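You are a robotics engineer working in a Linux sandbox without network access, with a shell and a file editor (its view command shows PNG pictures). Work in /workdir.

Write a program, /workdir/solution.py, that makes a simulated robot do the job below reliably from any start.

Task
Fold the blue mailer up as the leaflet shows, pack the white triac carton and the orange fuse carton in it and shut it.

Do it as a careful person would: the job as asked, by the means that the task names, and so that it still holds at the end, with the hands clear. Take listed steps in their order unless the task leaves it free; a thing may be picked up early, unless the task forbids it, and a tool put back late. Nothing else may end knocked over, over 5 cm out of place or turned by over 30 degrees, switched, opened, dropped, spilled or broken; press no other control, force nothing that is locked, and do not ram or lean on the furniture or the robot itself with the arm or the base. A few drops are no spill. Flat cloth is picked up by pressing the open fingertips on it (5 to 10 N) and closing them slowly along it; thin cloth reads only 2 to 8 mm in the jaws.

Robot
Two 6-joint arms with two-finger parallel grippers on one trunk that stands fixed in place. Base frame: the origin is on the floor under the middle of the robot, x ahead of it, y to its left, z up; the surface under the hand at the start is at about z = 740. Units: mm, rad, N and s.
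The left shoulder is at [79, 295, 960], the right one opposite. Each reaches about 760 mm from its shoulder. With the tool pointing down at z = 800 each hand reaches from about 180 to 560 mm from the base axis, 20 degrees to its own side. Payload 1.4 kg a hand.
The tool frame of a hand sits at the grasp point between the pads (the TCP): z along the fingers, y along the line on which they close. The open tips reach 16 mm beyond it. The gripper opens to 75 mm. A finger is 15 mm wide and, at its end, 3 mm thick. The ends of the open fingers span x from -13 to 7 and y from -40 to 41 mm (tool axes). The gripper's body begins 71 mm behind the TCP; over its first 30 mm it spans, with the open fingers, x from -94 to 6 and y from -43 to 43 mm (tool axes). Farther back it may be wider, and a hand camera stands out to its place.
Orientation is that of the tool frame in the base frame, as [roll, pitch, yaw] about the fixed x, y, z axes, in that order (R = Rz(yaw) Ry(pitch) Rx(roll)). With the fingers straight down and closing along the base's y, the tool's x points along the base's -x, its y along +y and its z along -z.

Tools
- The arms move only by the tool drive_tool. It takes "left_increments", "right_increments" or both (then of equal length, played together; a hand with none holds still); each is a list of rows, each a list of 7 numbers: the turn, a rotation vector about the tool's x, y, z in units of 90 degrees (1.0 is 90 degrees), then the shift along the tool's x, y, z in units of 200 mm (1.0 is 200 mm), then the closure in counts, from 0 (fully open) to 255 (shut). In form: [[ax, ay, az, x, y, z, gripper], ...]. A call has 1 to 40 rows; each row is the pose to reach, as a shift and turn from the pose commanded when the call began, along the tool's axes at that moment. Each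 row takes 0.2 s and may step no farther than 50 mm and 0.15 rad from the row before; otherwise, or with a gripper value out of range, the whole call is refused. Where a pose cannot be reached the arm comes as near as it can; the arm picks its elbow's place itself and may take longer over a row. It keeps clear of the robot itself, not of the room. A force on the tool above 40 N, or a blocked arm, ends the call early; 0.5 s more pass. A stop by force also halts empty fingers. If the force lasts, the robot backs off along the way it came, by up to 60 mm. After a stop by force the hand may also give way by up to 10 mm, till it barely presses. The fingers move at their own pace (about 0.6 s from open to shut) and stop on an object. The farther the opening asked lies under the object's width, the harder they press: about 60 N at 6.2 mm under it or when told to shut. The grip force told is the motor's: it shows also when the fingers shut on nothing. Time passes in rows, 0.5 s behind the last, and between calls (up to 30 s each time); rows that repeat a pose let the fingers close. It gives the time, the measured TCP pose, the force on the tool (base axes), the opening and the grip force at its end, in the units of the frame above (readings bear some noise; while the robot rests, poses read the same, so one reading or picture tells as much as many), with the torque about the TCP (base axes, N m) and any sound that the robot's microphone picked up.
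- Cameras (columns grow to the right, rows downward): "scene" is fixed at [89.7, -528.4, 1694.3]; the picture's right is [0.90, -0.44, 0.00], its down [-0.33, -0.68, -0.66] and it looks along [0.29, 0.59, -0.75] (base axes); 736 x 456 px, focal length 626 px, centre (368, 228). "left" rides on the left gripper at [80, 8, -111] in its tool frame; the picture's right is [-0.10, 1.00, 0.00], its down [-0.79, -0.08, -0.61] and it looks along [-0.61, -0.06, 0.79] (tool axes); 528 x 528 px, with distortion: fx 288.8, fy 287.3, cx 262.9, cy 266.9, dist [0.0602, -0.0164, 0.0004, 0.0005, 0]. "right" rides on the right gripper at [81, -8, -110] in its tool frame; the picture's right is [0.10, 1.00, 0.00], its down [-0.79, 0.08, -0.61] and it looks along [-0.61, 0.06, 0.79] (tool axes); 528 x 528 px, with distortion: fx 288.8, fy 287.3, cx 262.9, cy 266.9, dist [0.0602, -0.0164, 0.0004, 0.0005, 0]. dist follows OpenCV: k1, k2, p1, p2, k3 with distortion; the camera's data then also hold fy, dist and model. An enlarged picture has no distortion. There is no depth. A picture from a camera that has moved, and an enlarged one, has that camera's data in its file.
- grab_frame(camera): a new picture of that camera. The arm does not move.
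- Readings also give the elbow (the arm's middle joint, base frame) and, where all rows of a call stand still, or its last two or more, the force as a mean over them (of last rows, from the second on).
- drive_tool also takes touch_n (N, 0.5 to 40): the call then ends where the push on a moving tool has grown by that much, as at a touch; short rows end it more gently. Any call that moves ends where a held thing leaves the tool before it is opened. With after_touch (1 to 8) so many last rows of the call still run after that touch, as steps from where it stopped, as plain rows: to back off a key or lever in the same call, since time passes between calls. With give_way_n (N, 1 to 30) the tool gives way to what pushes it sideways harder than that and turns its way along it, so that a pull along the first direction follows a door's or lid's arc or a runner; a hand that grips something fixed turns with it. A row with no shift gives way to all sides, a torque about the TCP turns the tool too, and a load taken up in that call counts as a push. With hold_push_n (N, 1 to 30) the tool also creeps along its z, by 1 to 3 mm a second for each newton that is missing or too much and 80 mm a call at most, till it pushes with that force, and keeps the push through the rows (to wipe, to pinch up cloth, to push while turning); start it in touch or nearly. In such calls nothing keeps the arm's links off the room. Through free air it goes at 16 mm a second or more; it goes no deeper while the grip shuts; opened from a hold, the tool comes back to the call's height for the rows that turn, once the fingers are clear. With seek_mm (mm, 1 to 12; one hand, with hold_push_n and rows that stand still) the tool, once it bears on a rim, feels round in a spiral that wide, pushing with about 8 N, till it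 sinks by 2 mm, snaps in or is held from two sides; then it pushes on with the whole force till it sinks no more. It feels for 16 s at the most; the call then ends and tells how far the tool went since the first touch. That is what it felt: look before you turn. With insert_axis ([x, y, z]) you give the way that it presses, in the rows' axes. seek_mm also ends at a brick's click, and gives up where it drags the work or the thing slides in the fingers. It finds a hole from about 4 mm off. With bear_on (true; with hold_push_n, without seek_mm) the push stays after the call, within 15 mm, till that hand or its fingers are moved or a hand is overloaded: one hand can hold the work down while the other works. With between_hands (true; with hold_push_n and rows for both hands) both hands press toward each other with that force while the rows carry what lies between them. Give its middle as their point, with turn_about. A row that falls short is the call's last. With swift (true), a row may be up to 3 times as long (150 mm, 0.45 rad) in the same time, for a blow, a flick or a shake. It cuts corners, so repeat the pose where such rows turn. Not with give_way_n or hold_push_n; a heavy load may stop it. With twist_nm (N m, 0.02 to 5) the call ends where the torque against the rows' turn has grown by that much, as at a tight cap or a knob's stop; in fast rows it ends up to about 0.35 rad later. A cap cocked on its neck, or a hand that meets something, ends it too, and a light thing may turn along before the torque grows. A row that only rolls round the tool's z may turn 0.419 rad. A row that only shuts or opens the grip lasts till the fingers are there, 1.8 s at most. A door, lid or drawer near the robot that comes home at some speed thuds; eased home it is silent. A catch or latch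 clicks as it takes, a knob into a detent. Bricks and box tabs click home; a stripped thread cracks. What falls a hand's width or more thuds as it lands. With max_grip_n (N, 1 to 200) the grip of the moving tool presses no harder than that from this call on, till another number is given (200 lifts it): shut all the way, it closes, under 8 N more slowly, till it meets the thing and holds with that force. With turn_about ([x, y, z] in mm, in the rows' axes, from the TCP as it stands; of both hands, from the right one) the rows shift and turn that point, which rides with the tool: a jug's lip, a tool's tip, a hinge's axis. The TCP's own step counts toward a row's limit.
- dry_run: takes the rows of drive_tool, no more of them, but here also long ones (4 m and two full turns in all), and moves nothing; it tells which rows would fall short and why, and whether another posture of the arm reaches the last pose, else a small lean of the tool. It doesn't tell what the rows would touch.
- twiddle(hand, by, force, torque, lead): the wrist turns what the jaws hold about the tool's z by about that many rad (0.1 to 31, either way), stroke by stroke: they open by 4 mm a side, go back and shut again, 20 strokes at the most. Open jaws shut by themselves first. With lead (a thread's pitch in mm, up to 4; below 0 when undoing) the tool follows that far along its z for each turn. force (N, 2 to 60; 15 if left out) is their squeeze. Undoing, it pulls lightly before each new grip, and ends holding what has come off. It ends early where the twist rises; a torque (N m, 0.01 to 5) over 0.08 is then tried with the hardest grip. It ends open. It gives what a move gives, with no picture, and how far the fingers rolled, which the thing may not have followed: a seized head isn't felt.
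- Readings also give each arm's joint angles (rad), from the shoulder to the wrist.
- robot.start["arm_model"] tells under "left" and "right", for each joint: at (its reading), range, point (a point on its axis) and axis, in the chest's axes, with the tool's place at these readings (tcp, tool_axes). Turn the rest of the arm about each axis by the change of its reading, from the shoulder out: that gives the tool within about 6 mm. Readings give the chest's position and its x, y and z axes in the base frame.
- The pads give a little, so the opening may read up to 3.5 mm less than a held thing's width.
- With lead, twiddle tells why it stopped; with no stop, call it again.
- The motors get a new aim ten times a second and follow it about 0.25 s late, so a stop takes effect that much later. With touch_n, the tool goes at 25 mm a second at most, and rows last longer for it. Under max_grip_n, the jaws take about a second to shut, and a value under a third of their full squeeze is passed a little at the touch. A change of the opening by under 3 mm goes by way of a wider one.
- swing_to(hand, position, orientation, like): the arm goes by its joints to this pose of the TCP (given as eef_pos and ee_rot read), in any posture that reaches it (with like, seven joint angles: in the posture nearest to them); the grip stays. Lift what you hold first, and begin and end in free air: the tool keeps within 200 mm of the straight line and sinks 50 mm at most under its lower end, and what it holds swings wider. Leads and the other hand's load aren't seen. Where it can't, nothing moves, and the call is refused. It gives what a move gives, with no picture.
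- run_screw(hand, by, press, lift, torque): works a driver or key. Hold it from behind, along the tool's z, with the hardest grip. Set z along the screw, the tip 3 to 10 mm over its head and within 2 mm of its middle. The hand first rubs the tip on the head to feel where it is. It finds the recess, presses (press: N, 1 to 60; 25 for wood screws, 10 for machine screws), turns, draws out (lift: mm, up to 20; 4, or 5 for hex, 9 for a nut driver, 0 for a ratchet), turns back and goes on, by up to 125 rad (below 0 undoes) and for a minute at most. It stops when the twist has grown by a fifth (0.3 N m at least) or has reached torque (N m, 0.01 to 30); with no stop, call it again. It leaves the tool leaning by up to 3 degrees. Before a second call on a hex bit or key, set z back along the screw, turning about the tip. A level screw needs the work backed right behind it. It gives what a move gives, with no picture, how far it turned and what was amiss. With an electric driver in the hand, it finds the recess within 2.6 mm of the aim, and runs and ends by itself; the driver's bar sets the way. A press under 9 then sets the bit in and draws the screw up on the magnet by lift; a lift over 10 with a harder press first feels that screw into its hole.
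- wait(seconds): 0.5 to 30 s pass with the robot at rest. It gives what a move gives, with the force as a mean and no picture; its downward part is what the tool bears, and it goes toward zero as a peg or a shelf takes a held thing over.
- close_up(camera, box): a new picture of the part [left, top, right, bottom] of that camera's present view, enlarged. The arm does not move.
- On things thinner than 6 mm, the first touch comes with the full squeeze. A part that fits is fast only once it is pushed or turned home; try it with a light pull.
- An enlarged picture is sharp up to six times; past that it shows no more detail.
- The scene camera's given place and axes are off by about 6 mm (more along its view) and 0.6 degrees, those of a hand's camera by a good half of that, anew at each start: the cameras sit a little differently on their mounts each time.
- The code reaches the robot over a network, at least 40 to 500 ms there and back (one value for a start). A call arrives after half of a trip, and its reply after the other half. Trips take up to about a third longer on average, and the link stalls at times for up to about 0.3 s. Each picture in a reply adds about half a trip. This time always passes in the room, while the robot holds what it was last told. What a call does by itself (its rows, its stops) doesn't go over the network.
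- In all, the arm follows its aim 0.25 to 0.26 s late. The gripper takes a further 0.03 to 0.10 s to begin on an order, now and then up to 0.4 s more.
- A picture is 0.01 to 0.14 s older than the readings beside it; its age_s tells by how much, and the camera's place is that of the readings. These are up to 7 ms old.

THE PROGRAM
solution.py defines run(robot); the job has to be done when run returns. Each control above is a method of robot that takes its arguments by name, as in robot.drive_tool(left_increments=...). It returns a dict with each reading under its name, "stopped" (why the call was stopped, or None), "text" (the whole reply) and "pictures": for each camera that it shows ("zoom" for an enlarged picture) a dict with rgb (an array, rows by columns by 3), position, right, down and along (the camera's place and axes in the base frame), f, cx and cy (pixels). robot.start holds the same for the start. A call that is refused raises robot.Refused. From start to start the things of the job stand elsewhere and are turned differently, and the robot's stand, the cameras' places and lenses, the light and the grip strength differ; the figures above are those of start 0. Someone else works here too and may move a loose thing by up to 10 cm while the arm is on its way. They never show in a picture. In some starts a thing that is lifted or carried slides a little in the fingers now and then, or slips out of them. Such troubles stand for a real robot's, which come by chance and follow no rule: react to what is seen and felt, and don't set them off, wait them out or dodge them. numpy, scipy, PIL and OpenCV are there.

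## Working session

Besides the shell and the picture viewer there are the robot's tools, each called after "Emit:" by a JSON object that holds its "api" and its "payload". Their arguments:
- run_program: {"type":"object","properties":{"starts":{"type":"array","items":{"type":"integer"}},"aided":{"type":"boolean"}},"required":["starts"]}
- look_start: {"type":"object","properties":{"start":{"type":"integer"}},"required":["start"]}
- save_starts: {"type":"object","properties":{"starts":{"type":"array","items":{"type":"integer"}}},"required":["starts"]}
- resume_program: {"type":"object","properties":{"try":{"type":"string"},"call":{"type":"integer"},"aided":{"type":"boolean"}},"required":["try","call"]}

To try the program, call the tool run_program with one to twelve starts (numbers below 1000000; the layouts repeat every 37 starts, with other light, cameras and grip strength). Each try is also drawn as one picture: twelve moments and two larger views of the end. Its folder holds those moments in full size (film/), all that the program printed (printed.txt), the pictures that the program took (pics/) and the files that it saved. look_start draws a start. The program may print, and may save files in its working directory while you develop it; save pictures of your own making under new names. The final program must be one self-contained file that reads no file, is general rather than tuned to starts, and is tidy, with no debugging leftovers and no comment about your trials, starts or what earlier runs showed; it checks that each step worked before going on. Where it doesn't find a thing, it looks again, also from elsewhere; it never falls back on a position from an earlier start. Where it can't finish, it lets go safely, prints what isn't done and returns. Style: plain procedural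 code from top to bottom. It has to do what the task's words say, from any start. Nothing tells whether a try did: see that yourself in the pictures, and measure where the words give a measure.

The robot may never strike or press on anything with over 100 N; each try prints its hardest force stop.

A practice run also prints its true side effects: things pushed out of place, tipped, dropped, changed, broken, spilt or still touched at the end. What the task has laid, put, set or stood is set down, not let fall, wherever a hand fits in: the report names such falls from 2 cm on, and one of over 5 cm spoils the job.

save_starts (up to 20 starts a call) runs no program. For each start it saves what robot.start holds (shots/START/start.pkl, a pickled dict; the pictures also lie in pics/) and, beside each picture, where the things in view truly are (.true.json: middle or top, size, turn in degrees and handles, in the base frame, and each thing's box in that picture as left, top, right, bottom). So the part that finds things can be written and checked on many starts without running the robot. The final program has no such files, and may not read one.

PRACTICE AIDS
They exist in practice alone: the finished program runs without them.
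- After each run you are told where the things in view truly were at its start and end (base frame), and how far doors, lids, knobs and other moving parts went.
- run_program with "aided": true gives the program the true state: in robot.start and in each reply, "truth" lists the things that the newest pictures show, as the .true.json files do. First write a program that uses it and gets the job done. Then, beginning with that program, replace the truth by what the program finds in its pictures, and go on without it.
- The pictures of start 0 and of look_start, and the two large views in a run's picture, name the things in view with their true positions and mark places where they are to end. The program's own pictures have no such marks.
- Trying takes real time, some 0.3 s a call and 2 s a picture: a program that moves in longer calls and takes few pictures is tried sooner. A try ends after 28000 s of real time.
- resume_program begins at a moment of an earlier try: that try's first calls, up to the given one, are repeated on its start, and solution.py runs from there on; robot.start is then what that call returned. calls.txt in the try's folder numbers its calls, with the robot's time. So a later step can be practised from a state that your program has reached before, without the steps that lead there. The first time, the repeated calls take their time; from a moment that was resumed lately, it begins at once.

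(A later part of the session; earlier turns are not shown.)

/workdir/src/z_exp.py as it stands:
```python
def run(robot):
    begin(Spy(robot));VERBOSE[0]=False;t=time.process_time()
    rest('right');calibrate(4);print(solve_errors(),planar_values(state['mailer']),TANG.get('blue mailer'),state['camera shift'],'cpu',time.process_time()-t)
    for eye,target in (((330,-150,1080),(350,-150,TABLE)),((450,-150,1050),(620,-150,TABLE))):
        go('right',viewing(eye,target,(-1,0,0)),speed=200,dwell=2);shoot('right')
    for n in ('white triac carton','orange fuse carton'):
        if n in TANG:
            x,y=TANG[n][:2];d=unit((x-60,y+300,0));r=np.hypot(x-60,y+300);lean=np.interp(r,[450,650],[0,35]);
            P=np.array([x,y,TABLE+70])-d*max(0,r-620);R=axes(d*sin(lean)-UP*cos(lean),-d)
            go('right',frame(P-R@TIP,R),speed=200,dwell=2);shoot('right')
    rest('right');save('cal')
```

```bash
cd /workdir && ls && wc -l src/* dev/* && cat build.sh && cat src/a_geo.py
```

```text
build.sh
dev
last.sh
mont.py
pics
runs
shots
solution.py
src
start0
    250 src/a_geo.py
    192 src/b_mot.py
    257 src/c_vis.py
     75 src/z_dbg.py
     11 src/z_exp.py
     26 dev/base0.py
    530 dev/cal.pkl
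     28 dev/cal0.py
   2521 dev/cal2.pkl
    106 dev/check.py
     57 dev/dbg.py
     54 dev/dry.py
     94 dev/exp.py
   7851 dev/fing.pkl
     47 dev/flat.py
    177 dev/geo.py
     29 dev/kin0.py
     63 dev/lib0.py
    263 dev/mot.py
     30 dev/mv0.py
     23 dev/rect.py
     78 dev/sides0.py
      8 dev/t1.py
     12 dev/t10.py
     17 dev/t11.py
     13 dev/t2.py
     18 dev/t3.py
     43 dev/t4.py
     27 dev/t5.py
     18 dev/t6.py
     12 dev/t7.py
     15 dev/t8.py
     20 dev/t9.py
    116 dev/vis.py
     59 dev/walls0.py
  13140 total
#!/bin/bash
cd /workdir; if [ "$1" = final ]; then cat src/[a-y]_*.py > solution.py; else cat src/[a-y]_*.py src/z_dbg.py src/z_exp.py > solution.py; fi; python3 -c "import solution"
"""Folds the blue mailer, packs the two cartons in it and shuts it.

The flat blank serves as a target for calibrating both arms. From then on every motion is planned in the mailer's
frame, and the hand cameras measure the mailer's place and fold angles after each step. Units: mm, degrees, N.
"""
import cv2
import numpy as np
from scipy.optimize import least_squares
from scipy.spatial.transform import Rotation as Rot

HANDS = ("left", "right")
OUT = {"left": -1.0, "right": 1.0}  # each hand's side of the mailer
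TABLE = 740.0
UP = np.array([0, 0, 1.0])
NO_FORCE = (0, 0, 0)

state = {}


# ------------------------------------------------------------------------------------------------ frames
def sin(deg):
    return np.sin(np.radians(deg))


def cos(deg):
    return np.cos(np.radians(deg))


def unit(v):
    v = np.asarray(v, float)
    return v / np.linalg.norm(v, axis=-1, keepdims=True)


def turn(axis, deg):
    return cv2.Rodrigues(np.asarray(axis, float) * np.radians(deg))[0]


def rx(deg):
    return turn((1, 0, 0), deg)


def ry(deg):
    return turn((0, 1, 0), deg)


def rz(deg):
    return turn((0, 0, 1), deg)


def rotvec(R):
    return Rot.from_matrix(R).as_rotvec()


def frame(p=(0, 0, 0), R=np.eye(3)):
    T = np.eye(4)
    T[:3, :3], T[:3, 3] = R, p
    return T


def inv(T):
    return frame(-T[:3, :3].T @ T[:3, 3], T[:3, :3].T)


def at(T, points):
    return np.asarray(points, float) @ T[:3, :3].T + T[:3, 3]


def about(point, axis, deg):
    R = turn(axis, deg)
    return frame(np.asarray(point, float) - R @ point, R)


def twist(v):
    """The motion by a shift and a rotation vector (rad)."""
    return frame(v[:3], cv2.Rodrigues(np.asarray(v[3:6], float))[0])


def axes(z, toward_x):
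    """The rotation with this z axis and its x axis as near as can be to the given direction."""
    z = unit(z)
    x = unit(np.asarray(toward_x, float) - z * np.dot(toward_x, z))
    return np.array([x, np.cross(z, x), z]).T


def planar(v):
    """The frame of a thing on the table from its x, y and heading."""
    return frame((v[0], v[1], TABLE), rz(v[2]))


def planar_values(T):
    return np.array([T[0, 3], T[1, 3], np.degrees(np.arctan2(T[1, 0], T[0, 0]))])


def along_edges(corners, step, closed=True):
    """Evenly spread points on a polyline, with the direction of the line at each."""
    corners = np.array(corners, float)
    points, ways = [], []
    for a, b in list(zip(corners, np.roll(corners, -1, 0)))[:None if closed else -1]:
        n = int(np.linalg.norm(b - a) / step + 0.3)
        points += [a + (b - a) * (k + 0.5) / n for k in range(n)]
        ways += [unit(b - a) for _ in range(n)]
    return np.array(points), np.array(ways)


# ------------------------------------------------------------------------------------------------ the arms
# Joints: base yaw, shoulder, elbow, wrist pitch, wrist yaw, roll (rad); all zero with the upper arm upright,
# the forearm level and the fingers straight down.
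FOOT = {"left": np.array([60, 300, 960.0]), "right": np.array([60, -300, 960.0])}
JOINT_LOW = np.array([-2.5, -1.53, -1.53, -3.10, -1.53, -2.05])
JOINT_HIGH = np.array([2.5, 2.05, 1.48, -0.036, 1.53, 2.05])
JOINT_POINT = np.array([[0, 0, 0], [20, 0, 0], [20, 0, 264], [265, 0, 324], [265, 0, 250], [265, 0, 250.0]])
JOINT_AXIS = np.array([[0, 0, 1], [0, 1, 0], [0, 1, 0], [0, 1, 0], [1, 0, 0], [0, 0, 1.0]])
DOWN = np.diag([-1.0, 1.0, -1.0])
TOOL_AT_ZERO = frame((221, 0, 83.7), DOWN)
TIP = np.array([1.5, 0, 16.0])

# A finger's edges, from its tip back. The straight edge (tool x = 7) is on the camera's side.
FINGER_EDGES = ([(7, 0, 16), (7, 0, -63)], [(7, 1.8, 16), (7, 7, -13), (7, 23.3, -52), (7, 23.3, -63)],
                [(-4, 0, 16), (-43, 2, -25), (-72, 2, -45)], [(-4, 1.8, 16), (-12, 7, -13), (-30, 23, -52)])
FINGER = np.vstack([np.vstack([along_edges(edge, 2.5, False)[0], edge]) for edge in FINGER_EDGES])


def fingers(gap):
    """Points on the edges of either finger, in the tool frame."""
    return [(FINGER + (0, gap / 2, 0)) * (1, s, 1) for s in (-1, 1)]


def link_frames(hand, q):
    frames = [frame(FOOT[hand])]
    for point, axis, angle in zip(JOINT_POINT, JOINT_AXIS, q):
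        frames.append(frames[-1] @ about(point, axis, np.degrees(angle)))
    return frames[1:]


def forward(hand, q):
    return link_frames(hand, q)[-1] @ TOOL_AT_ZERO


def joints_for(hand, T):
    """Joint angles for a tool pose, and their least margin to the limits, which is negative out of reach."""
    wrist = at(T, (-44, 0, -166.3)) - FOOT[hand]
    yaw = np.arctan2(wrist[1], wrist[0])
    R = rz(-np.degrees(yaw)) @ T[:3, :3] @ DOWN
    pitch, lean = np.arctan2(R[0, 2], R[2, 2]), -np.arcsin(np.clip(R[1, 2], -1, 1))
    roll = (ry(np.degrees(pitch)) @ rx(np.degrees(lean))).T @ R
    r, z = np.hypot(wrist[0], wrist[1]) + 74 * np.sin(pitch) - 20, wrist[2] + 74 * np.cos(pitch)
    upper, fore, span = 264, np.hypot(245, 60), np.hypot(r, z)
    bend = np.arccos(np.clip((span ** 2 - upper ** 2 - fore ** 2) / (2 * upper * fore), -1, 1))
    shoulder = np.arctan2(r, z) - np.arctan2(fore * np.sin(bend), upper + fore * np.cos(bend))
    elbow = bend - np.arctan2(245, 60)
    q = np.array([yaw, shoulder, elbow, pitch - shoulder - elbow, lean, np.arctan2(roll[1, 0], roll[0, 0])])
    return q, min(np.min(q - JOINT_LOW), np.min(JOINT_HIGH - q), (upper + fore - 4 - span) / 100)


def levers(hand, q):
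    """How the fingertips move with each joint (m/rad)."""
    frames = link_frames(hand, q)
    tip = at(frames[-1] @ TOOL_AT_ZERO, TIP)
    return np.array([np.cross(T[:3, :3] @ axis, tip - at(T, point))
                     for T, point, axis in zip(frames, JOINT_POINT, JOINT_AXIS)]) / 1000


# ------------------------------------------------------------------------------------------------ the mailer
# Mailer frame: origin on the table under the middle of the floor panel, x to the right, y toward the lid.
CARD = 2.9


def mirrored(half):
    return half + [(-x, y) for x, y in half[::-1]]


def make_panels():
    """name: (parent, point on the hinge, hinge axis, outline), all as the blank lies flat."""
    panels = {
        "floor": (None, None, None, mirrored([(93.3, -56.5), (93.3, 56.5)])),
        "front": ("floor", (0, -56.5), (-1, 0, 0), mirrored(
            [(0, -106.8), (5.5, -108.2), (9.5, -112.2), (11, -117.6), (90.2, -117.6), (90.2, -56.5)])[:-1]),
        "back": ("floor", (0, 56.5), (1, 0, 0), mirrored([(90.2, 56.5), (90.2, 118.4)])),
        "lid": ("back", (0, 118.4), (1, 0, 0), mirrored([(82.3, 118.4), (82.3, 228.4)])),
        "flap": ("lid", (0, 228.4), (1, 0, 0), mirrored(
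            [(77.6, 228.4), (77.6, 260), (76.2, 269), (71, 276.3), (63.5, 281.2), (54.5, 283)])),
    }
    ear = [(90, 59.7), (138, 59.7), (142.6, 64.1), (142.6, 99.6), (117.4, 113.6), (90, 116)]
    for side, s in (("left", -1), ("right", 1)):
        for name, parent, hinge, outline in (
            ("front ear", "front", 90, [(x, -y) for x, y in ear[::-1]]),
            ("back ear", "back", 90, ear),
            ("outer", "floor", 93.3, [(93.3, -57.7), (154.6, -57.7), (154.6, 57.7), (93.3, 57.7)]),
            ("top", side + " outer", 154.2, [(154.6, -53.9), (161.2, -53.7), (161.2, 53.7), (154.6, 53.9)]),
            ("inner", side + " top", 161.2, [(161.2, -53.7), (220.2, -50.7), (220.2, -40.6), (223.4, -38.8),
                                             (223.4, -20.8), (220.2, -19), (220.2, 19), (223.4, 20.8),
                                             (223.4, 38.8), (220.2, 40.6), (220.2, 50.7), (161.2, 53.7)]),
            ("wing", "lid", 81.6, [(82.3, 120.4), (90.5, 122.1), (99.2, 125.8), (108, 132.3), (116.7, 141),
                                   (125.5, 152.5), (134.2, 167), (134.2, 202.7), (82.3, 220.7)]),
        ):
            panels[side + " " + name] = (parent, (s * hinge, 0), (0, -s, 0), [(s * x, y) for x, y in outline[::s]])
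    return panels


PANELS = make_panels()
SLOTS = [[(s * 84.7, t * 18), (s * 89.2, t * 18), (s * 89.2, t * 41.7), (s * 84.7, t * 41.7)]
         for s in (-1, 1) for t in (-1, 1)]


def panel_frames(angles):
    """Where each panel is, as the motion from its flat place, for the given fold angles."""
    frames = {"floor": np.eye(4)}
    for name, (parent, point, axis, _) in PANELS.items():
        if parent:
            frames[name] = frames[parent] @ about(np.array([*point, CARD / 2]), axis, angles.get(name, 0.0))
    return frames


def make_panel_map():
    """The flat blank at 4 pixels a mm; each pixel holds its panel's number, counted from 1."""
    image = np.zeros((2000, 2000), np.uint8)
    shapes = [(k + 1, panel[3]) for k, panel in enumerate(PANELS.values())] + [(0, slot) for slot in SLOTS]
    for number, outline in shapes:
        cv2.fillPoly(image, [np.round((np.array(outline) + (250, 170)) * 4).astype(np.int32)], number)
    return image


PANEL_MAP = make_panel_map()
PANEL_NUMBER = {name: k + 1 for k, name in enumerate(PANELS)}


def panel_at(points):
    """The number of the panel at each point of the flat blank, 0 beside it."""
    pixels = np.clip(np.round((np.asarray(points)[..., :2] + (250, 170)) * 4), 0, 1999).astype(int)
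    return PANEL_MAP[pixels[..., 1], pixels[..., 0]]


def make_rims():
    """name: points on the panel's edges, their outward normals, and how wide the flat blank is open beyond each."""
    rims = {}
    for name, panel in PANELS.items():
        outlines = [panel[3]] + (SLOTS if name == "floor" else [])
        points, ways = (np.vstack(part) for part in zip(*(along_edges(outline, 4.5) for outline in outlines)))
        points, normals = np.c_[points, 0 * points[:, 0]], np.c_[ways[:, 1], -ways[:, 0], 0 * ways[:, 0]]
        normals[panel_at(points + 1.2 * normals) == PANEL_NUMBER[name]] *= -1
        beyond = np.array([panel_at(points + d * normals) == 0 for d in (1.2, 2.5, 3.6)])
        rims[name] = points, normals, np.cumprod(beyond, axis=0).sum(0) * 1.2
    return rims


RIMS = make_rims()
BLANK_POINTS = np.vstack([points[clear > 3] for points, _, clear in RIMS.values()]) + CARD * UP
BLANK_NORMALS = np.vstack([normals[clear > 3] for _, normals, clear in RIMS.values()])
```

```bash
cd /workdir && cat src/b_mot.py src/c_vis.py
```

```text
# ------------------------------------------------------------------------------------------------ read and true poses
# An arm's errors: shift and tilt of its foot, six joint offsets, then shift and turn of its camera.
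ERROR_MEAN = np.array([0, 0, 0, 0, -0.8, 0, 0, 0, 0, 0, 0, 0, 0, 0, 0, 0, 0.0])
ERROR_SPREAD = np.array([7, 2, 2, 0.4, 0.7, 1.0, 0.6, 0.5, 2, 1.5, 2, 3, 3, 3, 0.35, 0.35, 0.35])
LINK_WEIGHTS = ((1, (20, 0, 132), 15.0), (2, (150, 0, 324), 10.0), (3, (265, 0, 290), 5.0), (5, (265, 0, 190), 9.0))
SAG = np.radians([0, 0.04, 0.04, 0.28, 0.1, 0])  # for each N m, unseen by the motors
SLACK = np.radians([0, 0.02, 0, 0.15, 0.12, 0])
WIND_UP = np.radians([0.13, 0.03, 0.01, 0.02, 0.05, 0.04])  # lag of a link behind its motor
STICTION = np.radians([0.28, 0.68, 0.52, 0.4, 0.41, 0.4])  # lag of a motor behind its command
STIFFNESS = np.array([80, 80, 80, 11, 11, 11.0])  # N m/rad


def read_pose(hand):
    reply = state["reply"]
    return frame(reply[hand + "_eef_pos"], Rot.from_euler("xyz", reply[hand + "_ee_rot"]).as_matrix())


def read_gap(hand):
    return state["reply"][hand + "_finger_gap"]


def droop(hand, q):
    """How far each joint bends under the arm's weight."""
    frames = link_frames(hand, q)
    torque = np.zeros(6)
    for i in range(1, 5):
        point, axis = at(frames[i], JOINT_POINT[i]), frames[i][:3, :3] @ JOINT_AXIS[i]
        for link, centre, weight in LINK_WEIGHTS:
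            if link >= i:
                arm = at(frames[link], centre) - point
                torque[i] += weight * (axis[1] * arm[0] - axis[0] * arm[1]) / 1000
    return SAG * torque + SLACK * np.tanh(torque / 0.1)


def foot_error(hand, error):
    return frame(FOOT[hand] + error[:3], rx(error[3]) @ ry(error[4])) @ frame(-FOOT[hand])


def bent_joints(hand):
    q = joints_for(hand, read_pose(hand))[0]
    return q + droop(hand, q) - WIND_UP * state["way"][hand]


def bent_pose(hand, q, error):
    return foot_error(hand, error) @ forward(hand, q + np.radians(error[5:11]))


def true_pose(hand):
    return bent_pose(hand, bent_joints(hand), state["error"][hand])


def true_mount(hand, error):
    """The hand camera's pose in the tool frame."""
    return frame(error[11:14]) @ state["mount"][hand] @ twist(np.r_[0, 0, 0, np.radians(error[14:17])])


def motor_joints(hand, T):
    """The joint readings at which the tool truly has the pose T, and their margin to the limits."""
    error = state["error"][hand]
    q, margin = joints_for(hand, inv(foot_error(hand, error)) @ T)
    q = q - np.radians(error[5:11]) - droop(hand, q)
    return q, min(margin, np.min(q - JOINT_LOW), np.min(JOINT_HIGH - q))


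def reachable(hand, T, margin=0.03):
    return motor_joints(hand, T)[1] > margin


def within_reach(hand, T):
    """The pose, leaned about the fingertips by as little as it takes for the arm to reach it."""
    for _ in range(15):
        if reachable(hand, T):
            return T
        T = max((about(at(T, TIP), axis, 2) @ T for axis in np.vstack([np.eye(3), -np.eye(3)])),
                key=lambda leaned: motor_joints(hand, leaned)[1])
    raise RuntimeError("the %s hand cannot reach %s" % (hand, np.round(T[:3, 3])))


# ------------------------------------------------------------------------------------------------ moving
def between(A, B, t):
    """The pose part of the way from A to B, with the fingertips on a straight line."""
    R = A[:3, :3] @ cv2.Rodrigues(t * rotvec(A[:3, :3].T @ B[:3, :3]))[0]
    return frame((1 - t) * at(A, TIP) + t * at(B, TIP) - R @ TIP, R)


def rows_needed(A, B, step, turn_step):
    return int(np.ceil(max(np.linalg.norm(at(B, TIP) - at(A, TIP)) / step,
                           np.linalg.norm(rotvec(A[:3, :3].T @ B[:3, :3])) / turn_step, 0.5)))


def increment(start, T, gap):
    step = inv(start) @ T
    return [*(rotvec(step[:3, :3]) / (np.pi / 2)).tolist(), *(step[:3, 3] / 200).tolist(),
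            float(np.clip(255 * (1 - gap / 75), 0, 255))]


def send(commands, **options):
    """Plays a list of (commanded pose, opening) for each hand that moves. Tells whether it got to the end."""
    rows = {hand: [(state["command"][hand], state["gap"][hand])] for hand in commands}
    for k in range(max(len(stops) for stops in commands.values())):
        steps = {hand: (rows[hand][-1][0], *stops[min(k, len(stops) - 1)]) for hand, stops in commands.items()}
        n = max(rows_needed(A, B, 42, 0.14) for A, B, _ in steps.values())
        for hand, (A, B, gap) in steps.items():
            rows[hand] += [(between(A, B, (i + 1) / n), gap) for i in range(n)]
    total = max(len(stops) for stops in rows.values())
    for first in range(1, total, 40):
        call = {}
        for hand in commands:
            part = rows[hand][first:first + 40]
            call[hand + "_increments"] = [increment(state["command"][hand], T, gap) for T, gap in part]
            state["command"][hand], state["gap"][hand] = part[-1]
        reply = state["reply"] = state["robot"].drive_tool(**call, **options)
        if reply["stopped"] and "left the tool" in reply["stopped"]:
            # Card that shifts between the fingers ends a call and slackens both arms: take up the load and go on.
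            done = min(first - 1 + int(reply["stopped"].split("row ")[1].split()[0]), total - 1)
            rest = {}
            for hand in HANDS:
                stops = rows[hand][done:] if hand in commands else [(state["command"][hand], state["gap"][hand])]
                state["command"][hand] = read_pose(hand)
                rest[hand] = [(between(read_pose(hand), stops[0][0], t), stops[0][1]) for t in (0.25, 0.5, 0.75)] + stops
            return send(rest, **options)
        if reply["stopped"] or "short by" in reply["text"]:
            for hand in HANDS if reply["stopped"] else [h for h in commands if h + " hand out of" in reply["text"]]:
                state["command"][hand], state["aim"][hand] = read_pose(hand), true_pose(hand)
                state["force"][hand] = np.zeros(3)
            return False
    return True


def move(paths, speed=150, dwell=1):
    """Takes the hands through lists of true poses at about `speed` mm/s. A pose may come in a tuple with the force
    (mailer frame) that the fingertips are to exert there, and after that the opening."""
    commands = {}
    for hand, stops in paths.items():
        rows, T, force, gap = [], state["aim"][hand], state["force"][hand], state["gap"][hand]
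        for stop in stops:
            goal, push, opening = (*stop, gap)[:3] if isinstance(stop, tuple) else (stop, NO_FORCE, gap)
            goal, push = within_reach(hand, goal), state["mailer"][:3, :3] @ push
            n = max(rows_needed(T, goal, speed * 0.2, min(0.12, speed * 0.002)),
                    int(np.linalg.norm(push - force) / 4), int(abs(opening - gap) / (speed * 0.2)))
            notches = max(1, int(abs(opening - gap) / 4))
            rows += [(between(T, goal, t), force + t * (push - force),
                      gap + round(t * notches) / notches * (opening - gap)) for t in np.arange(1, n + 1) / n]
            T, force, gap = goal, push, opening
        last, way, commands[hand] = motor_joints(hand, state["aim"][hand])[0], state["way"][hand], []
        for T, force, gap in rows + rows[-1:] * dwell:
            q = motor_joints(hand, T)[0]
            way = np.clip(way + (q - last) / np.radians(0.12), -1, 1)
            lead = way * (STICTION + WIND_UP) + levers(hand, q) @ force / STIFFNESS
            commands[hand].append((forward(hand, q + lead), gap))
            last = q
        state["aim"][hand], state["force"][hand], state["way"][hand] = T, force, way
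    return send(commands)


def go(hand, *stops, speed=150, dwell=1, gap=None):
    """Moves one hand; with `gap` its fingers go to that opening as it sets out."""
    if gap is not None:
        state["gap"][hand] = gap
    return move({hand: stops}, speed, dwell)


def grip(hand, gap, rows=4, **options):
    return send({hand: [(state["command"][hand], gap)] * rows}, **options)


def pose(tip, R, point=TIP):
    """The tool pose with this orientation that puts a point of the tool at `tip`, both in the mailer's frame."""
    return state["mailer"] @ frame(np.asarray(tip, float) - R @ point, R)


def tool(tip, lean=(0, 0), edge=0):
    """A pose whose hand leans toward the mailer's x and y, with its straight edge facing front (0) or right (90)."""
    return pose(tip, axes((*-np.tan(np.radians(lean)), -1), (sin(edge), -cos(edge), 0)))


def shifted(T, v):
    return frame(state["mailer"][:3, :3] @ v) @ T


def above(T, height):
    return frame(height * UP) @ T


def backed_off(T, distance):
    return T @ frame((0, 0, -distance))


def in_mailer(hand):
    return inv(state["mailer"]) @ true_pose(hand)


# ------------------------------------------------------------------------------------------------ pictures
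def camera_pose(pic):
    U, _, V = np.linalg.svd(np.array([pic["right"], pic["down"], pic["along"]], float).T)
    return frame(pic["position"], U @ V)


def project(pic, points):
    """Pixels of points given in the camera's own frame."""
    z = np.maximum(points[..., 2], 1.0)
    x, y = points[..., 0] / z, points[..., 1] / z
    k1, k2, p1, p2, _ = pic["dist"]
    r2 = np.minimum(x * x + y * y, 3.0)
    k = 1 + r2 * (k1 + k2 * r2)
    x, y = x * k + 2 * p1 * x * y + p2 * (r2 + 2 * x * x), y * k + 2 * p2 * x * y + p1 * (r2 + 2 * y * y)
    return np.stack([pic["f"] * x + pic["cx"], pic["fy"] * y + pic["cy"]], -1)


def shoot(hand):
    """A picture from a hand's camera, with the camera's true pose and a smoothed copy that is NaN behind the gripper."""
    pic = dict(state["robot"].grab_frame(camera=hand)["pictures"][hand])
    mount = true_mount(hand, state["error"][hand])
    hidden = np.zeros(pic["rgb"].shape[:2], np.uint8)
    for points in fingers(read_gap(hand)):
        cv2.fillConvexPoly(hidden, cv2.convexHull(project(pic, at(inv(mount), points)).astype(np.int32)), 1)
    hidden[int(project(pic, at(inv(mount), (-95, 0, -60)))[1]):] = 1
    pic["image"] = cv2.GaussianBlur(pic["rgb"].astype(np.float32), (0, 0), 0.6)
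    pic["image"][cv2.dilate(hidden, np.ones((9, 9), np.uint8)) > 0] = np.nan
    pic["pose"], pic["hand"] = true_pose(hand) @ mount, hand
    return pic


def sample(image, uv):
    return cv2.remap(image, uv[..., 0].astype(np.float32), uv[..., 1].astype(np.float32), cv2.INTER_LINEAR,
                     borderMode=cv2.BORDER_CONSTANT, borderValue=(np.nan,) * 4)


def colours_at(pic, points):
    """The picture's colours at a grid of points in the base frame; NaN where it doesn't show them."""
    local = at(inv(pic["pose"]), points)
    return sample(pic["image"], np.where(local[..., 2:] > 20, project(pic, local), -9))


def table_grid(x, y, height=0.0):
    return np.stack(np.broadcast_arrays(np.asarray(x, float)[:, None], y, TABLE + height), -1)


def blueness(colours):
    return (colours[..., 2] - colours[..., 0]) / (colours[..., 2] + colours[..., 0] + 20)


def viewing(eye, target, edge):
    """The tool pose that has the camera at `eye`, on the side `edge` of the fingers, and the target well clear of
    them in the picture. All in the base frame."""
    R = axes(np.subtract(target, eye), edge) @ ry(16)
    return frame(eye - R @ (80, 0, -111), R)


def edge_lines(pic, seen, points, ways, outward):
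    """Pixels of edge points and the picture's normals there, on the side that `outward` points to."""
    uv = project(pic, at(seen, points))
    t = project(pic, at(seen, points + 0.5 * ways)) - uv
    n = unit(np.stack([t[:, 1], -t[:, 0]], -1) + 1e-9)
    out = project(pic, at(seen, points + 0.5 * outward)) - uv
    return uv, n * np.where(np.sum(n * out, -1) < 0, -1, 1)[:, None]


def best_offsets(score, offsets):
    """Place and height of each row's peak."""
    score = np.nan_to_num(score)
    rows, i = np.arange(len(score)), np.clip(score.argmax(1), 1, score.shape[1] - 2)
    a, b, c = score[rows, i - 1], score[rows, i], score[rows, i + 1]
    return offsets[i] + (offsets[1] - offsets[0]) * np.clip(0.5 * (a - c) / np.minimum(a - 2 * b + c, -1e-6), -1, 1), b


# ------------------------------------------------------------------------------------------------ the flat blank
def find_blank(pic):
    """The place on the table where the blank's shape best matches the blue in the picture."""
    x, y, near = np.arange(100, 900, 6), np.arange(-500, 600, 6), np.arange(-330, 331, 6)
    blue = blueness(colours_at(pic, table_grid(x, y)))
    vote = np.float32(blue > 0.18) - np.float32(blue < 0.1)
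    best = (-np.inf, None)
    for heading in range(-180, 180, 6):
        inside = np.uint8(panel_at(table_grid(near, near) @ rz(heading)) > 0)
        shape = 2.0 * inside - cv2.dilate(inside, np.ones((13, 13), np.uint8))
        score = cv2.filter2D(vote, -1, shape, borderType=cv2.BORDER_CONSTANT)
        i, j = np.unravel_index(score.argmax(), score.shape)
        best = max(best, (score[i, j], (x[i], y[j], heading)))
    return planar(best[1])


def fit_blank(pic, seen):
    """Refines the flat blank's pose in the camera's frame. Gives it with its information matrix, or None."""
    for reach in (40, 30, 20, 12, 8, 5, 4, 3):
        uv, n = edge_lines(pic, seen, BLANK_POINTS, np.cross(UP, BLANK_NORMALS), BLANK_NORMALS)
        s = np.arange(-reach - 3, reach + 3.1, 0.5)
        c = sample(pic["image"], uv[:, None] + n[:, None] * s[:, None])
        excess, light, blue = c[..., 2] - c[..., 0], c.max(-1), blueness(c)
        score = ((excess[:, 5:-7] - excess[:, 7:-5]) * (blue[:, :-12] > 0.12) * (blue[:, 12:] < 0.1)
                 * (light[:, 12:] > 0.6 * light[:, :-12]) * np.exp(-(s[6:-6] / reach) ** 2 / 2))
        offset, height = best_offsets(score, s[6:-6])
        ok = (height > 5) & (at(seen, BLANK_POINTS)[:, 2] > 20)
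        if ok.sum() < 30:
            return None
        goal = (uv + n * offset[:, None])[ok]

        def misses(v):
            across = np.sum((project(pic, at(twist(v) @ seen, BLANK_POINTS[ok])) - goal) * n[ok], -1)
            return np.r_[across, v[:3] * reach / 300]

        fit = least_squares(misses, np.zeros(6), loss="cauchy", f_scale=max(0.5, reach / 8),
                            x_scale=[1, 1, 1, 0.005, 0.005, 0.005])
        seen = twist(fit.x) @ seen
    good = np.abs(fit.fun[:-3]) < 1
    return (seen, fit.jac.T @ fit.jac) if good.sum() > 80 and good.mean() > 0.75 else None


def fit_mount(pics):
    """How far the camera lies off its given place, from the outline of the open fingers in its pictures."""
    pic, mount = pics[0], state["mount"][pics[0]["hand"]]
    points, ways, outward = [], [], []
    for s in (-1, 1):
        for line, out in (([(7, 23.3, -52), (7, 7.0, -13), (7, 1.8, 16)], (0, s, 0)),
                          ([(7, 1.8, 15.8), (7, 0.8, 15.8)], (0, 0, 1)),
                          ([(7, 0.8, 16), (-4, 0, 16), (-20, 0.4, -1), (-43, 2.2, -25)], (0, -s, 0))):
            p, way = along_edges((np.array(line) + (0, 37.5, 0)) * (1, s, 1), 0.6 if out[2] else 2.5, False)
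            points, ways, outward = points + [p], ways + [way], outward + [np.tile(out, (len(p), 1))]
    points, ways, outward = np.vstack(points), np.vstack(ways), np.vstack(outward)
    image = np.percentile([p["rgb"].max(-1) for p in pics], 80, axis=0)
    image = cv2.GaussianBlur(np.minimum(image, np.percentile(image[150:260], 30)).astype(np.float32), (0, 0), 0.7)
    shift = np.zeros(3)
    for reach in (20, 14, 8, 4, 3):
        uv, n = edge_lines(pic, inv(frame(shift) @ mount), points, ways, outward)
        s = np.arange(-reach - 1, reach + 1.1, 0.5)
        c = sample(image, uv[:, None] + n[:, None] * s[:, None])
        offset, height = best_offsets(c[:, 4:] - c[:, :-4], s[2:-2])
        ok = height > 0.4 * np.median(height)
        goal = (uv + n * offset[:, None])[ok]
        shift = least_squares(
            lambda v: np.sum((project(pic, at(inv(frame(v) @ mount), points[ok])) - goal) * n[ok], -1),
            shift, loss="cauchy", f_scale=max(0.5, reach / 8)).x
    return shift


# ------------------------------------------------------------------------------------------------ calibration
def solve_errors():
    """Fits both arms' errors and the blank's places to all the views so far. Gives each view's misfit."""
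    views, n = state["views"], len(ERROR_MEAN)

    def unpack(v):
        return {"left": v[:n], "right": v[n:2 * n]}, [planar(place) for place in v[2 * n:].reshape(-1, 3)]

    def misses(v):
        (errors, places), out = unpack(v), []
        mounts = {hand: true_mount(hand, errors[hand]) for hand in HANDS}
        for view in views:
            hand = view["hand"]
            D = inv(bent_pose(hand, view["joints"], errors[hand]) @ mounts[hand]) @ places[view["place"]] @ inv(view["seen"])
            out.append(view["weight"] @ np.r_[D[:3, 3], rotvec(D[:3, :3])])
        for hand in HANDS:
            out.append((errors[hand] - ERROR_MEAN) / ERROR_SPREAD)
            if hand in state["camera shift"]:
                out.append((errors[hand][11:14] - state["camera shift"][hand]) / 0.25)
        return np.concatenate(out)

    start = np.concatenate([state["error"][hand] for hand in HANDS] + [planar_values(T) for T in state["places"]])
    fit = least_squares(misses, start, loss="soft_l1", f_scale=2, max_nfev=12)
    motors = {hand: motor_joints(hand, state["aim"][hand])[0] for hand in HANDS}
    state["error"], state["places"] = unpack(fit.x)
    state["aim"] = {hand: bent_pose(hand, q + droop(hand, q), state["error"][hand]) for hand, q in motors.items()}
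    state["mailer"] = state["places"][-1]
    for view in views:
        error = state["error"][view["hand"]]
        view["pose"] = bent_pose(view["hand"], view["joints"], error) @ true_mount(view["hand"], error)
    return np.linalg.norm(fit.fun[:6 * len(views)].reshape(-1, 6), axis=1)


def view_blank(hand):
    """Adds a view of the blank at its latest place to the calibration. Tells whether the blank was seen."""
    pic = shoot(hand)
    fit = fit_blank(pic, inv(pic["pose"]) @ state["mailer"]) or fit_blank(pic, inv(pic["pose"]) @ find_blank(pic))
    if fit:
        seen, information = fit
        spread = np.linalg.inv(information) * 0.3 ** 2 + np.diag([0.35] * 3 + [0.0015] * 3) ** 2
        place = len(state["places"]) - 1
        if all(view["place"] != place for view in state["views"]):
            state["mailer"] = state["places"][place] = planar(planar_values(pic["pose"] @ seen))
        state["views"].append(dict(pic, joints=bent_joints(hand), seen=seen, place=place,
                                   weight=np.linalg.cholesky(np.linalg.inv(spread)).T))
    return bool(fit)


def rest(hand):
    """Takes a hand up and out to its side."""
    tip = at(state["aim"][hand], TIP)
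    go(hand, above(state["aim"][hand], max(0, TABLE + 130 - tip[2])),
       frame((260, -420 * OUT[hand], 920), DOWN), speed=200, gap=75)


def overview(hand):
    """Looks over the table from high up, from one place after another, till the blank is seen."""
    for x, y in ((350, 130), (350, 20), (330, 240), (420, 130), (280, 100), (350, -80)):
        go(hand, viewing((x, y - 40 * OUT[hand], 1080), (x + 110, y, TABLE), (-1, 0, 0)), speed=200, gap=75)
        if view_blank(hand):
            return
    raise RuntimeError("the flat mailer was not found")


def random_view(hand):
    """A pose over the blank, with a chance lean and roll, that shows the blank and that the hand can go to."""
    rng = state["random"]
    while True:
        tip = at(state["mailer"], rng.uniform((-200, -120, 70), (200, 120, 150)))
        lean = rng.normal(0, 25, 2)
        T = frame(tip, rx(lean[0]) @ ry(lean[1]) @ rz(rng.uniform(-110, 110)) @ DOWN)
        camera = inv(state["mailer"]) @ T @ state["mount"][hand]
        ray = camera[:3, :3] @ unit((0, -0.35, 1))
        x, y, _ = camera[:3, 3] - ray * camera[2, 3] / min(ray[2], -0.01)
        if (np.hypot(*lean) < 50 and ray[2] < -0.4 and abs(x) < 130 and abs(y - 30) < 110
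                and tip[0] > 230 and at(T, (-44, 0, -166))[0] > 260
                and all(reachable(hand, between(state["aim"][hand], T, t), 0.08) for t in np.linspace(1, 0.2, 9))):
            return T


def calibrate(count):
    """Finds the blank anew and takes so many more views of it with each hand."""
    for _ in range(3):
        state["places"].append(state["mailer"])
        first = len(state["views"])
        for hand in HANDS:
            overview(hand)
            solve_errors()
            for _ in range(count):
                go(hand, random_view(hand), speed=200, dwell=2)
                view_blank(hand)
            if hand not in state["camera shift"] or count > 5:
                state["camera shift"][hand] = fit_mount([view for view in state["views"] if view["hand"] == hand])
            rest(hand)
        misfit = solve_errors()[first:]
        if len(misfit) > count + 1 and np.percentile(misfit, 85) < 8:
            return
        del state["views"][first:], state["places"][-1]
    raise RuntimeError("the views of the flat mailer do not agree")


def begin(robot):
    state.update(robot=robot, reply=robot.start, mailer=planar((400, 120, -90)), angles={}, views=[], places=[],
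                 random=np.random.default_rng(1))
    state["camera shift"] = {}
    state["mount"] = {hand: inv(read_pose(hand)) @ camera_pose(robot.start["pictures"][hand]) for hand in HANDS}
    state["error"] = {hand: ERROR_MEAN.copy() for hand in HANDS}
    state["command"] = {hand: read_pose(hand) for hand in HANDS}
    state["way"] = {hand: np.zeros(6) for hand in HANDS}
    state["force"] = {hand: np.zeros(3) for hand in HANDS}
    state["gap"] = {hand: 75.0 for hand in HANDS}
    state["aim"] = {hand: true_pose(hand) for hand in HANDS}
```

```bash
cd /workdir && cat src/z_dbg.py src/z_exp.py
```

```text
# ======== development hooks
import pickle, sys, os, time
from PIL import Image
np.set_printoptions(precision=1,suppress=True,linewidth=200)
OFF=[0];TRU={};SHOTS=[0];VERBOSE=[True];LASTTRUTH=[[]]
def callno(): return state['robot']._n-1+OFF[0]
def truth(n,r=None): return next((t for t in (r or {}).get('truth',LASTTRUTH[0]) if t['name']==n),None)
def tname(n): return n[12:].replace(' wall','').replace('wall ','').replace('lid wing','wing').replace('tuck ','')
def short(n): return n.replace('left ','L').replace('right ','R').replace(' ear','E')
TANG={}
def changes(r):
    out=[]
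    for t in sorted(r.get('truth',[]),key=lambda t:t['name']):
        if 'now' in t and 'mailer' in t['name']:
            n=tname(t['name']);TANG[n]=t['now']
            if abs(t['now']-TRU.get(n,0))>1.5: out.append('%s=%.0f'%(short(n),t['now']));TRU[n]=t['now']
        elif t['name']=='blue mailer' or 'carton' in t['name']:
            v=np.array([*t['centre'],t['yaw'],t['tilt']]);TANG[t['name']]=v
            if t['name'] not in TRU or np.abs(v-TRU[t['name']]).max()>1.5: out.append('%s%s'%(t['name'].split()[0],v.astype(int).tolist()));TRU[t['name']]=v
    return ' '.join(out)
def felt(hand):
    q = joints_for(hand, read_pose(hand))[0]
    lag = joints_for(hand, state["command"][hand])[0] - q - state["way"][hand] * STICTION
    give = levers(hand, q) / STIFFNESS[:, None]
    return state["mailer"][:3, :3].T @ np.linalg.lstsq(give / STICTION[:, None], lag / STICTION, rcond=None)[0]
def where():
    f=sys._getframe(2)
    while f.f_code.co_name in ('go','move','_move','grip','send','<lambda>','shoot'): f=f.f_back
    return '%s:%d'%(f.f_code.co_name,f.f_lineno)
class Spy:
    def __init__(s,robot): s.r=robot;s.start=robot.start;s.Refused=robot.Refused;s.tag=''
    @property
    def _n(s): return s.r._n
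    def __getattr__(s,name):
        def call(**k):
            r=getattr(s.r,name)(**k)
            if 'truth' in r: LASTTRUTH[0]=r['truth']
            ex=[l for l in r['text'].split('\n') if l.startswith(('heard','stopped')) or 'short by' in l or 'leant' in l]
            if ex: print('   NOTE #%d'%callno(),[e[:150] for e in ex])
            if name=='grab_frame':
                c=changes(r)
                if c: print('      ',c)
            return r
        return call
_move=move;_grip=grip;_shoot=shoot
def tell(hands):
    s='%s #%d'%(where(),callno())
    for h in hands:
        Mi=inv(state['mailer']);tip=at(Mi@true_pose(h),TIP);aim=at(Mi@state['aim'][h],TIP)
        s+=' %s %s off %s F %s g%.1f'%(h[0],np.round(tip).astype(int),np.round(tip-aim).astype(int),np.round(felt(h)).astype(int),read_gap(h))
    c=changes(state['reply'])
    if VERBOSE[0]: print(s,c)
def move(paths,*a,**k):
    ok=_move(paths,*a,**k);tell(paths);return ok
def grip(hand,*a,**k):
    ok=_grip(hand,*a,**k);tell([hand]);return ok
def shoot(hand):
    pic=_shoot(hand);SHOTS[0]+=1
    d={k:v for k,v in pic.items() if k!='image'};d['hidden']=np.packbits(np.isnan(pic['image'][...,0]))
    d.update(truth=LASTTRUTH[0],tang=dict(TANG),mailer=state['mailer'],angles=dict(state['angles']),where=where(),call=callno(),joints=bent_joints(hand),table=state.get('table'))
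    pickle.dump(d,open('shot%03d.pkl'%callno(),'wb'));return pic
def save(tag):
    state['call']=callno();state['tang']=dict(TANG)
    slim={k:v for k,v in state.items() if k not in('robot',)}
    if tag not in ('cal','laid'): slim['views']=[]
    pickle.dump(slim,open('state_%s.pkl'%tag,'wb'));print('SAVED',tag,'call',callno(),'t',state['reply']['time_s'])
def load(robot,path):
    state.update(pickle.load(open('/workdir/runs/'+path,'rb')));state['robot']=Spy(robot);OFF[0]=state.get('call',0);TANG.update(state.get('tang',{}))
def peek():
    return state['robot'].grab_frame(camera='scene')
NS=[0]
def snap(tag,P=(0,0,30),half=170):
    p=peek()['pictures']['scene'];c=at(inv(camera_pose(p))@state['mailer'],P);uv=c[:2]/c[2]*p['f']+(p['cx'],p['cy']);w=half*p['f']/c[2]
    r=state['robot'].close_up(camera='scene',box=[int(uv[0]-w*1.6),int(uv[1]-w),int(uv[0]+w*1.6),int(uv[1]+w)]);NS[0]+=1
    im=r['pictures']['zoom']['rgb'];Image.fromarray(np.clip(im*min(2,200/np.percentile(im,90)),0,255).astype(np.uint8)).save('s%02d_%s.png'%(NS[0],tag))
def run(robot):
    begin(Spy(robot));VERBOSE[0]=False;t=time.process_time()
    rest('right');calibrate(4);print(solve_errors(),planar_values(state['mailer']),TANG.get('blue mailer'),state['camera shift'],'cpu',time.process_time()-t)
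    for eye,target in (((330,-150,1080),(350,-150,TABLE)),((450,-150,1050),(620,-150,TABLE))):
        go('right',viewing(eye,target,(-1,0,0)),speed=200,dwell=2);shoot('right')
    for n in ('white triac carton','orange fuse carton'):
        if n in TANG:
            x,y=TANG[n][:2];d=unit((x-60,y+300,0));r=np.hypot(x-60,y+300);lean=np.interp(r,[450,650],[0,35]);
            P=np.array([x,y,TABLE+70])-d*max(0,r-620);R=axes(d*sin(lean)-UP*cos(lean),-d)
            go('right',frame(P-R@TIP,R),speed=200,dwell=2);shoot('right')
    rest('right');save('cal')
```

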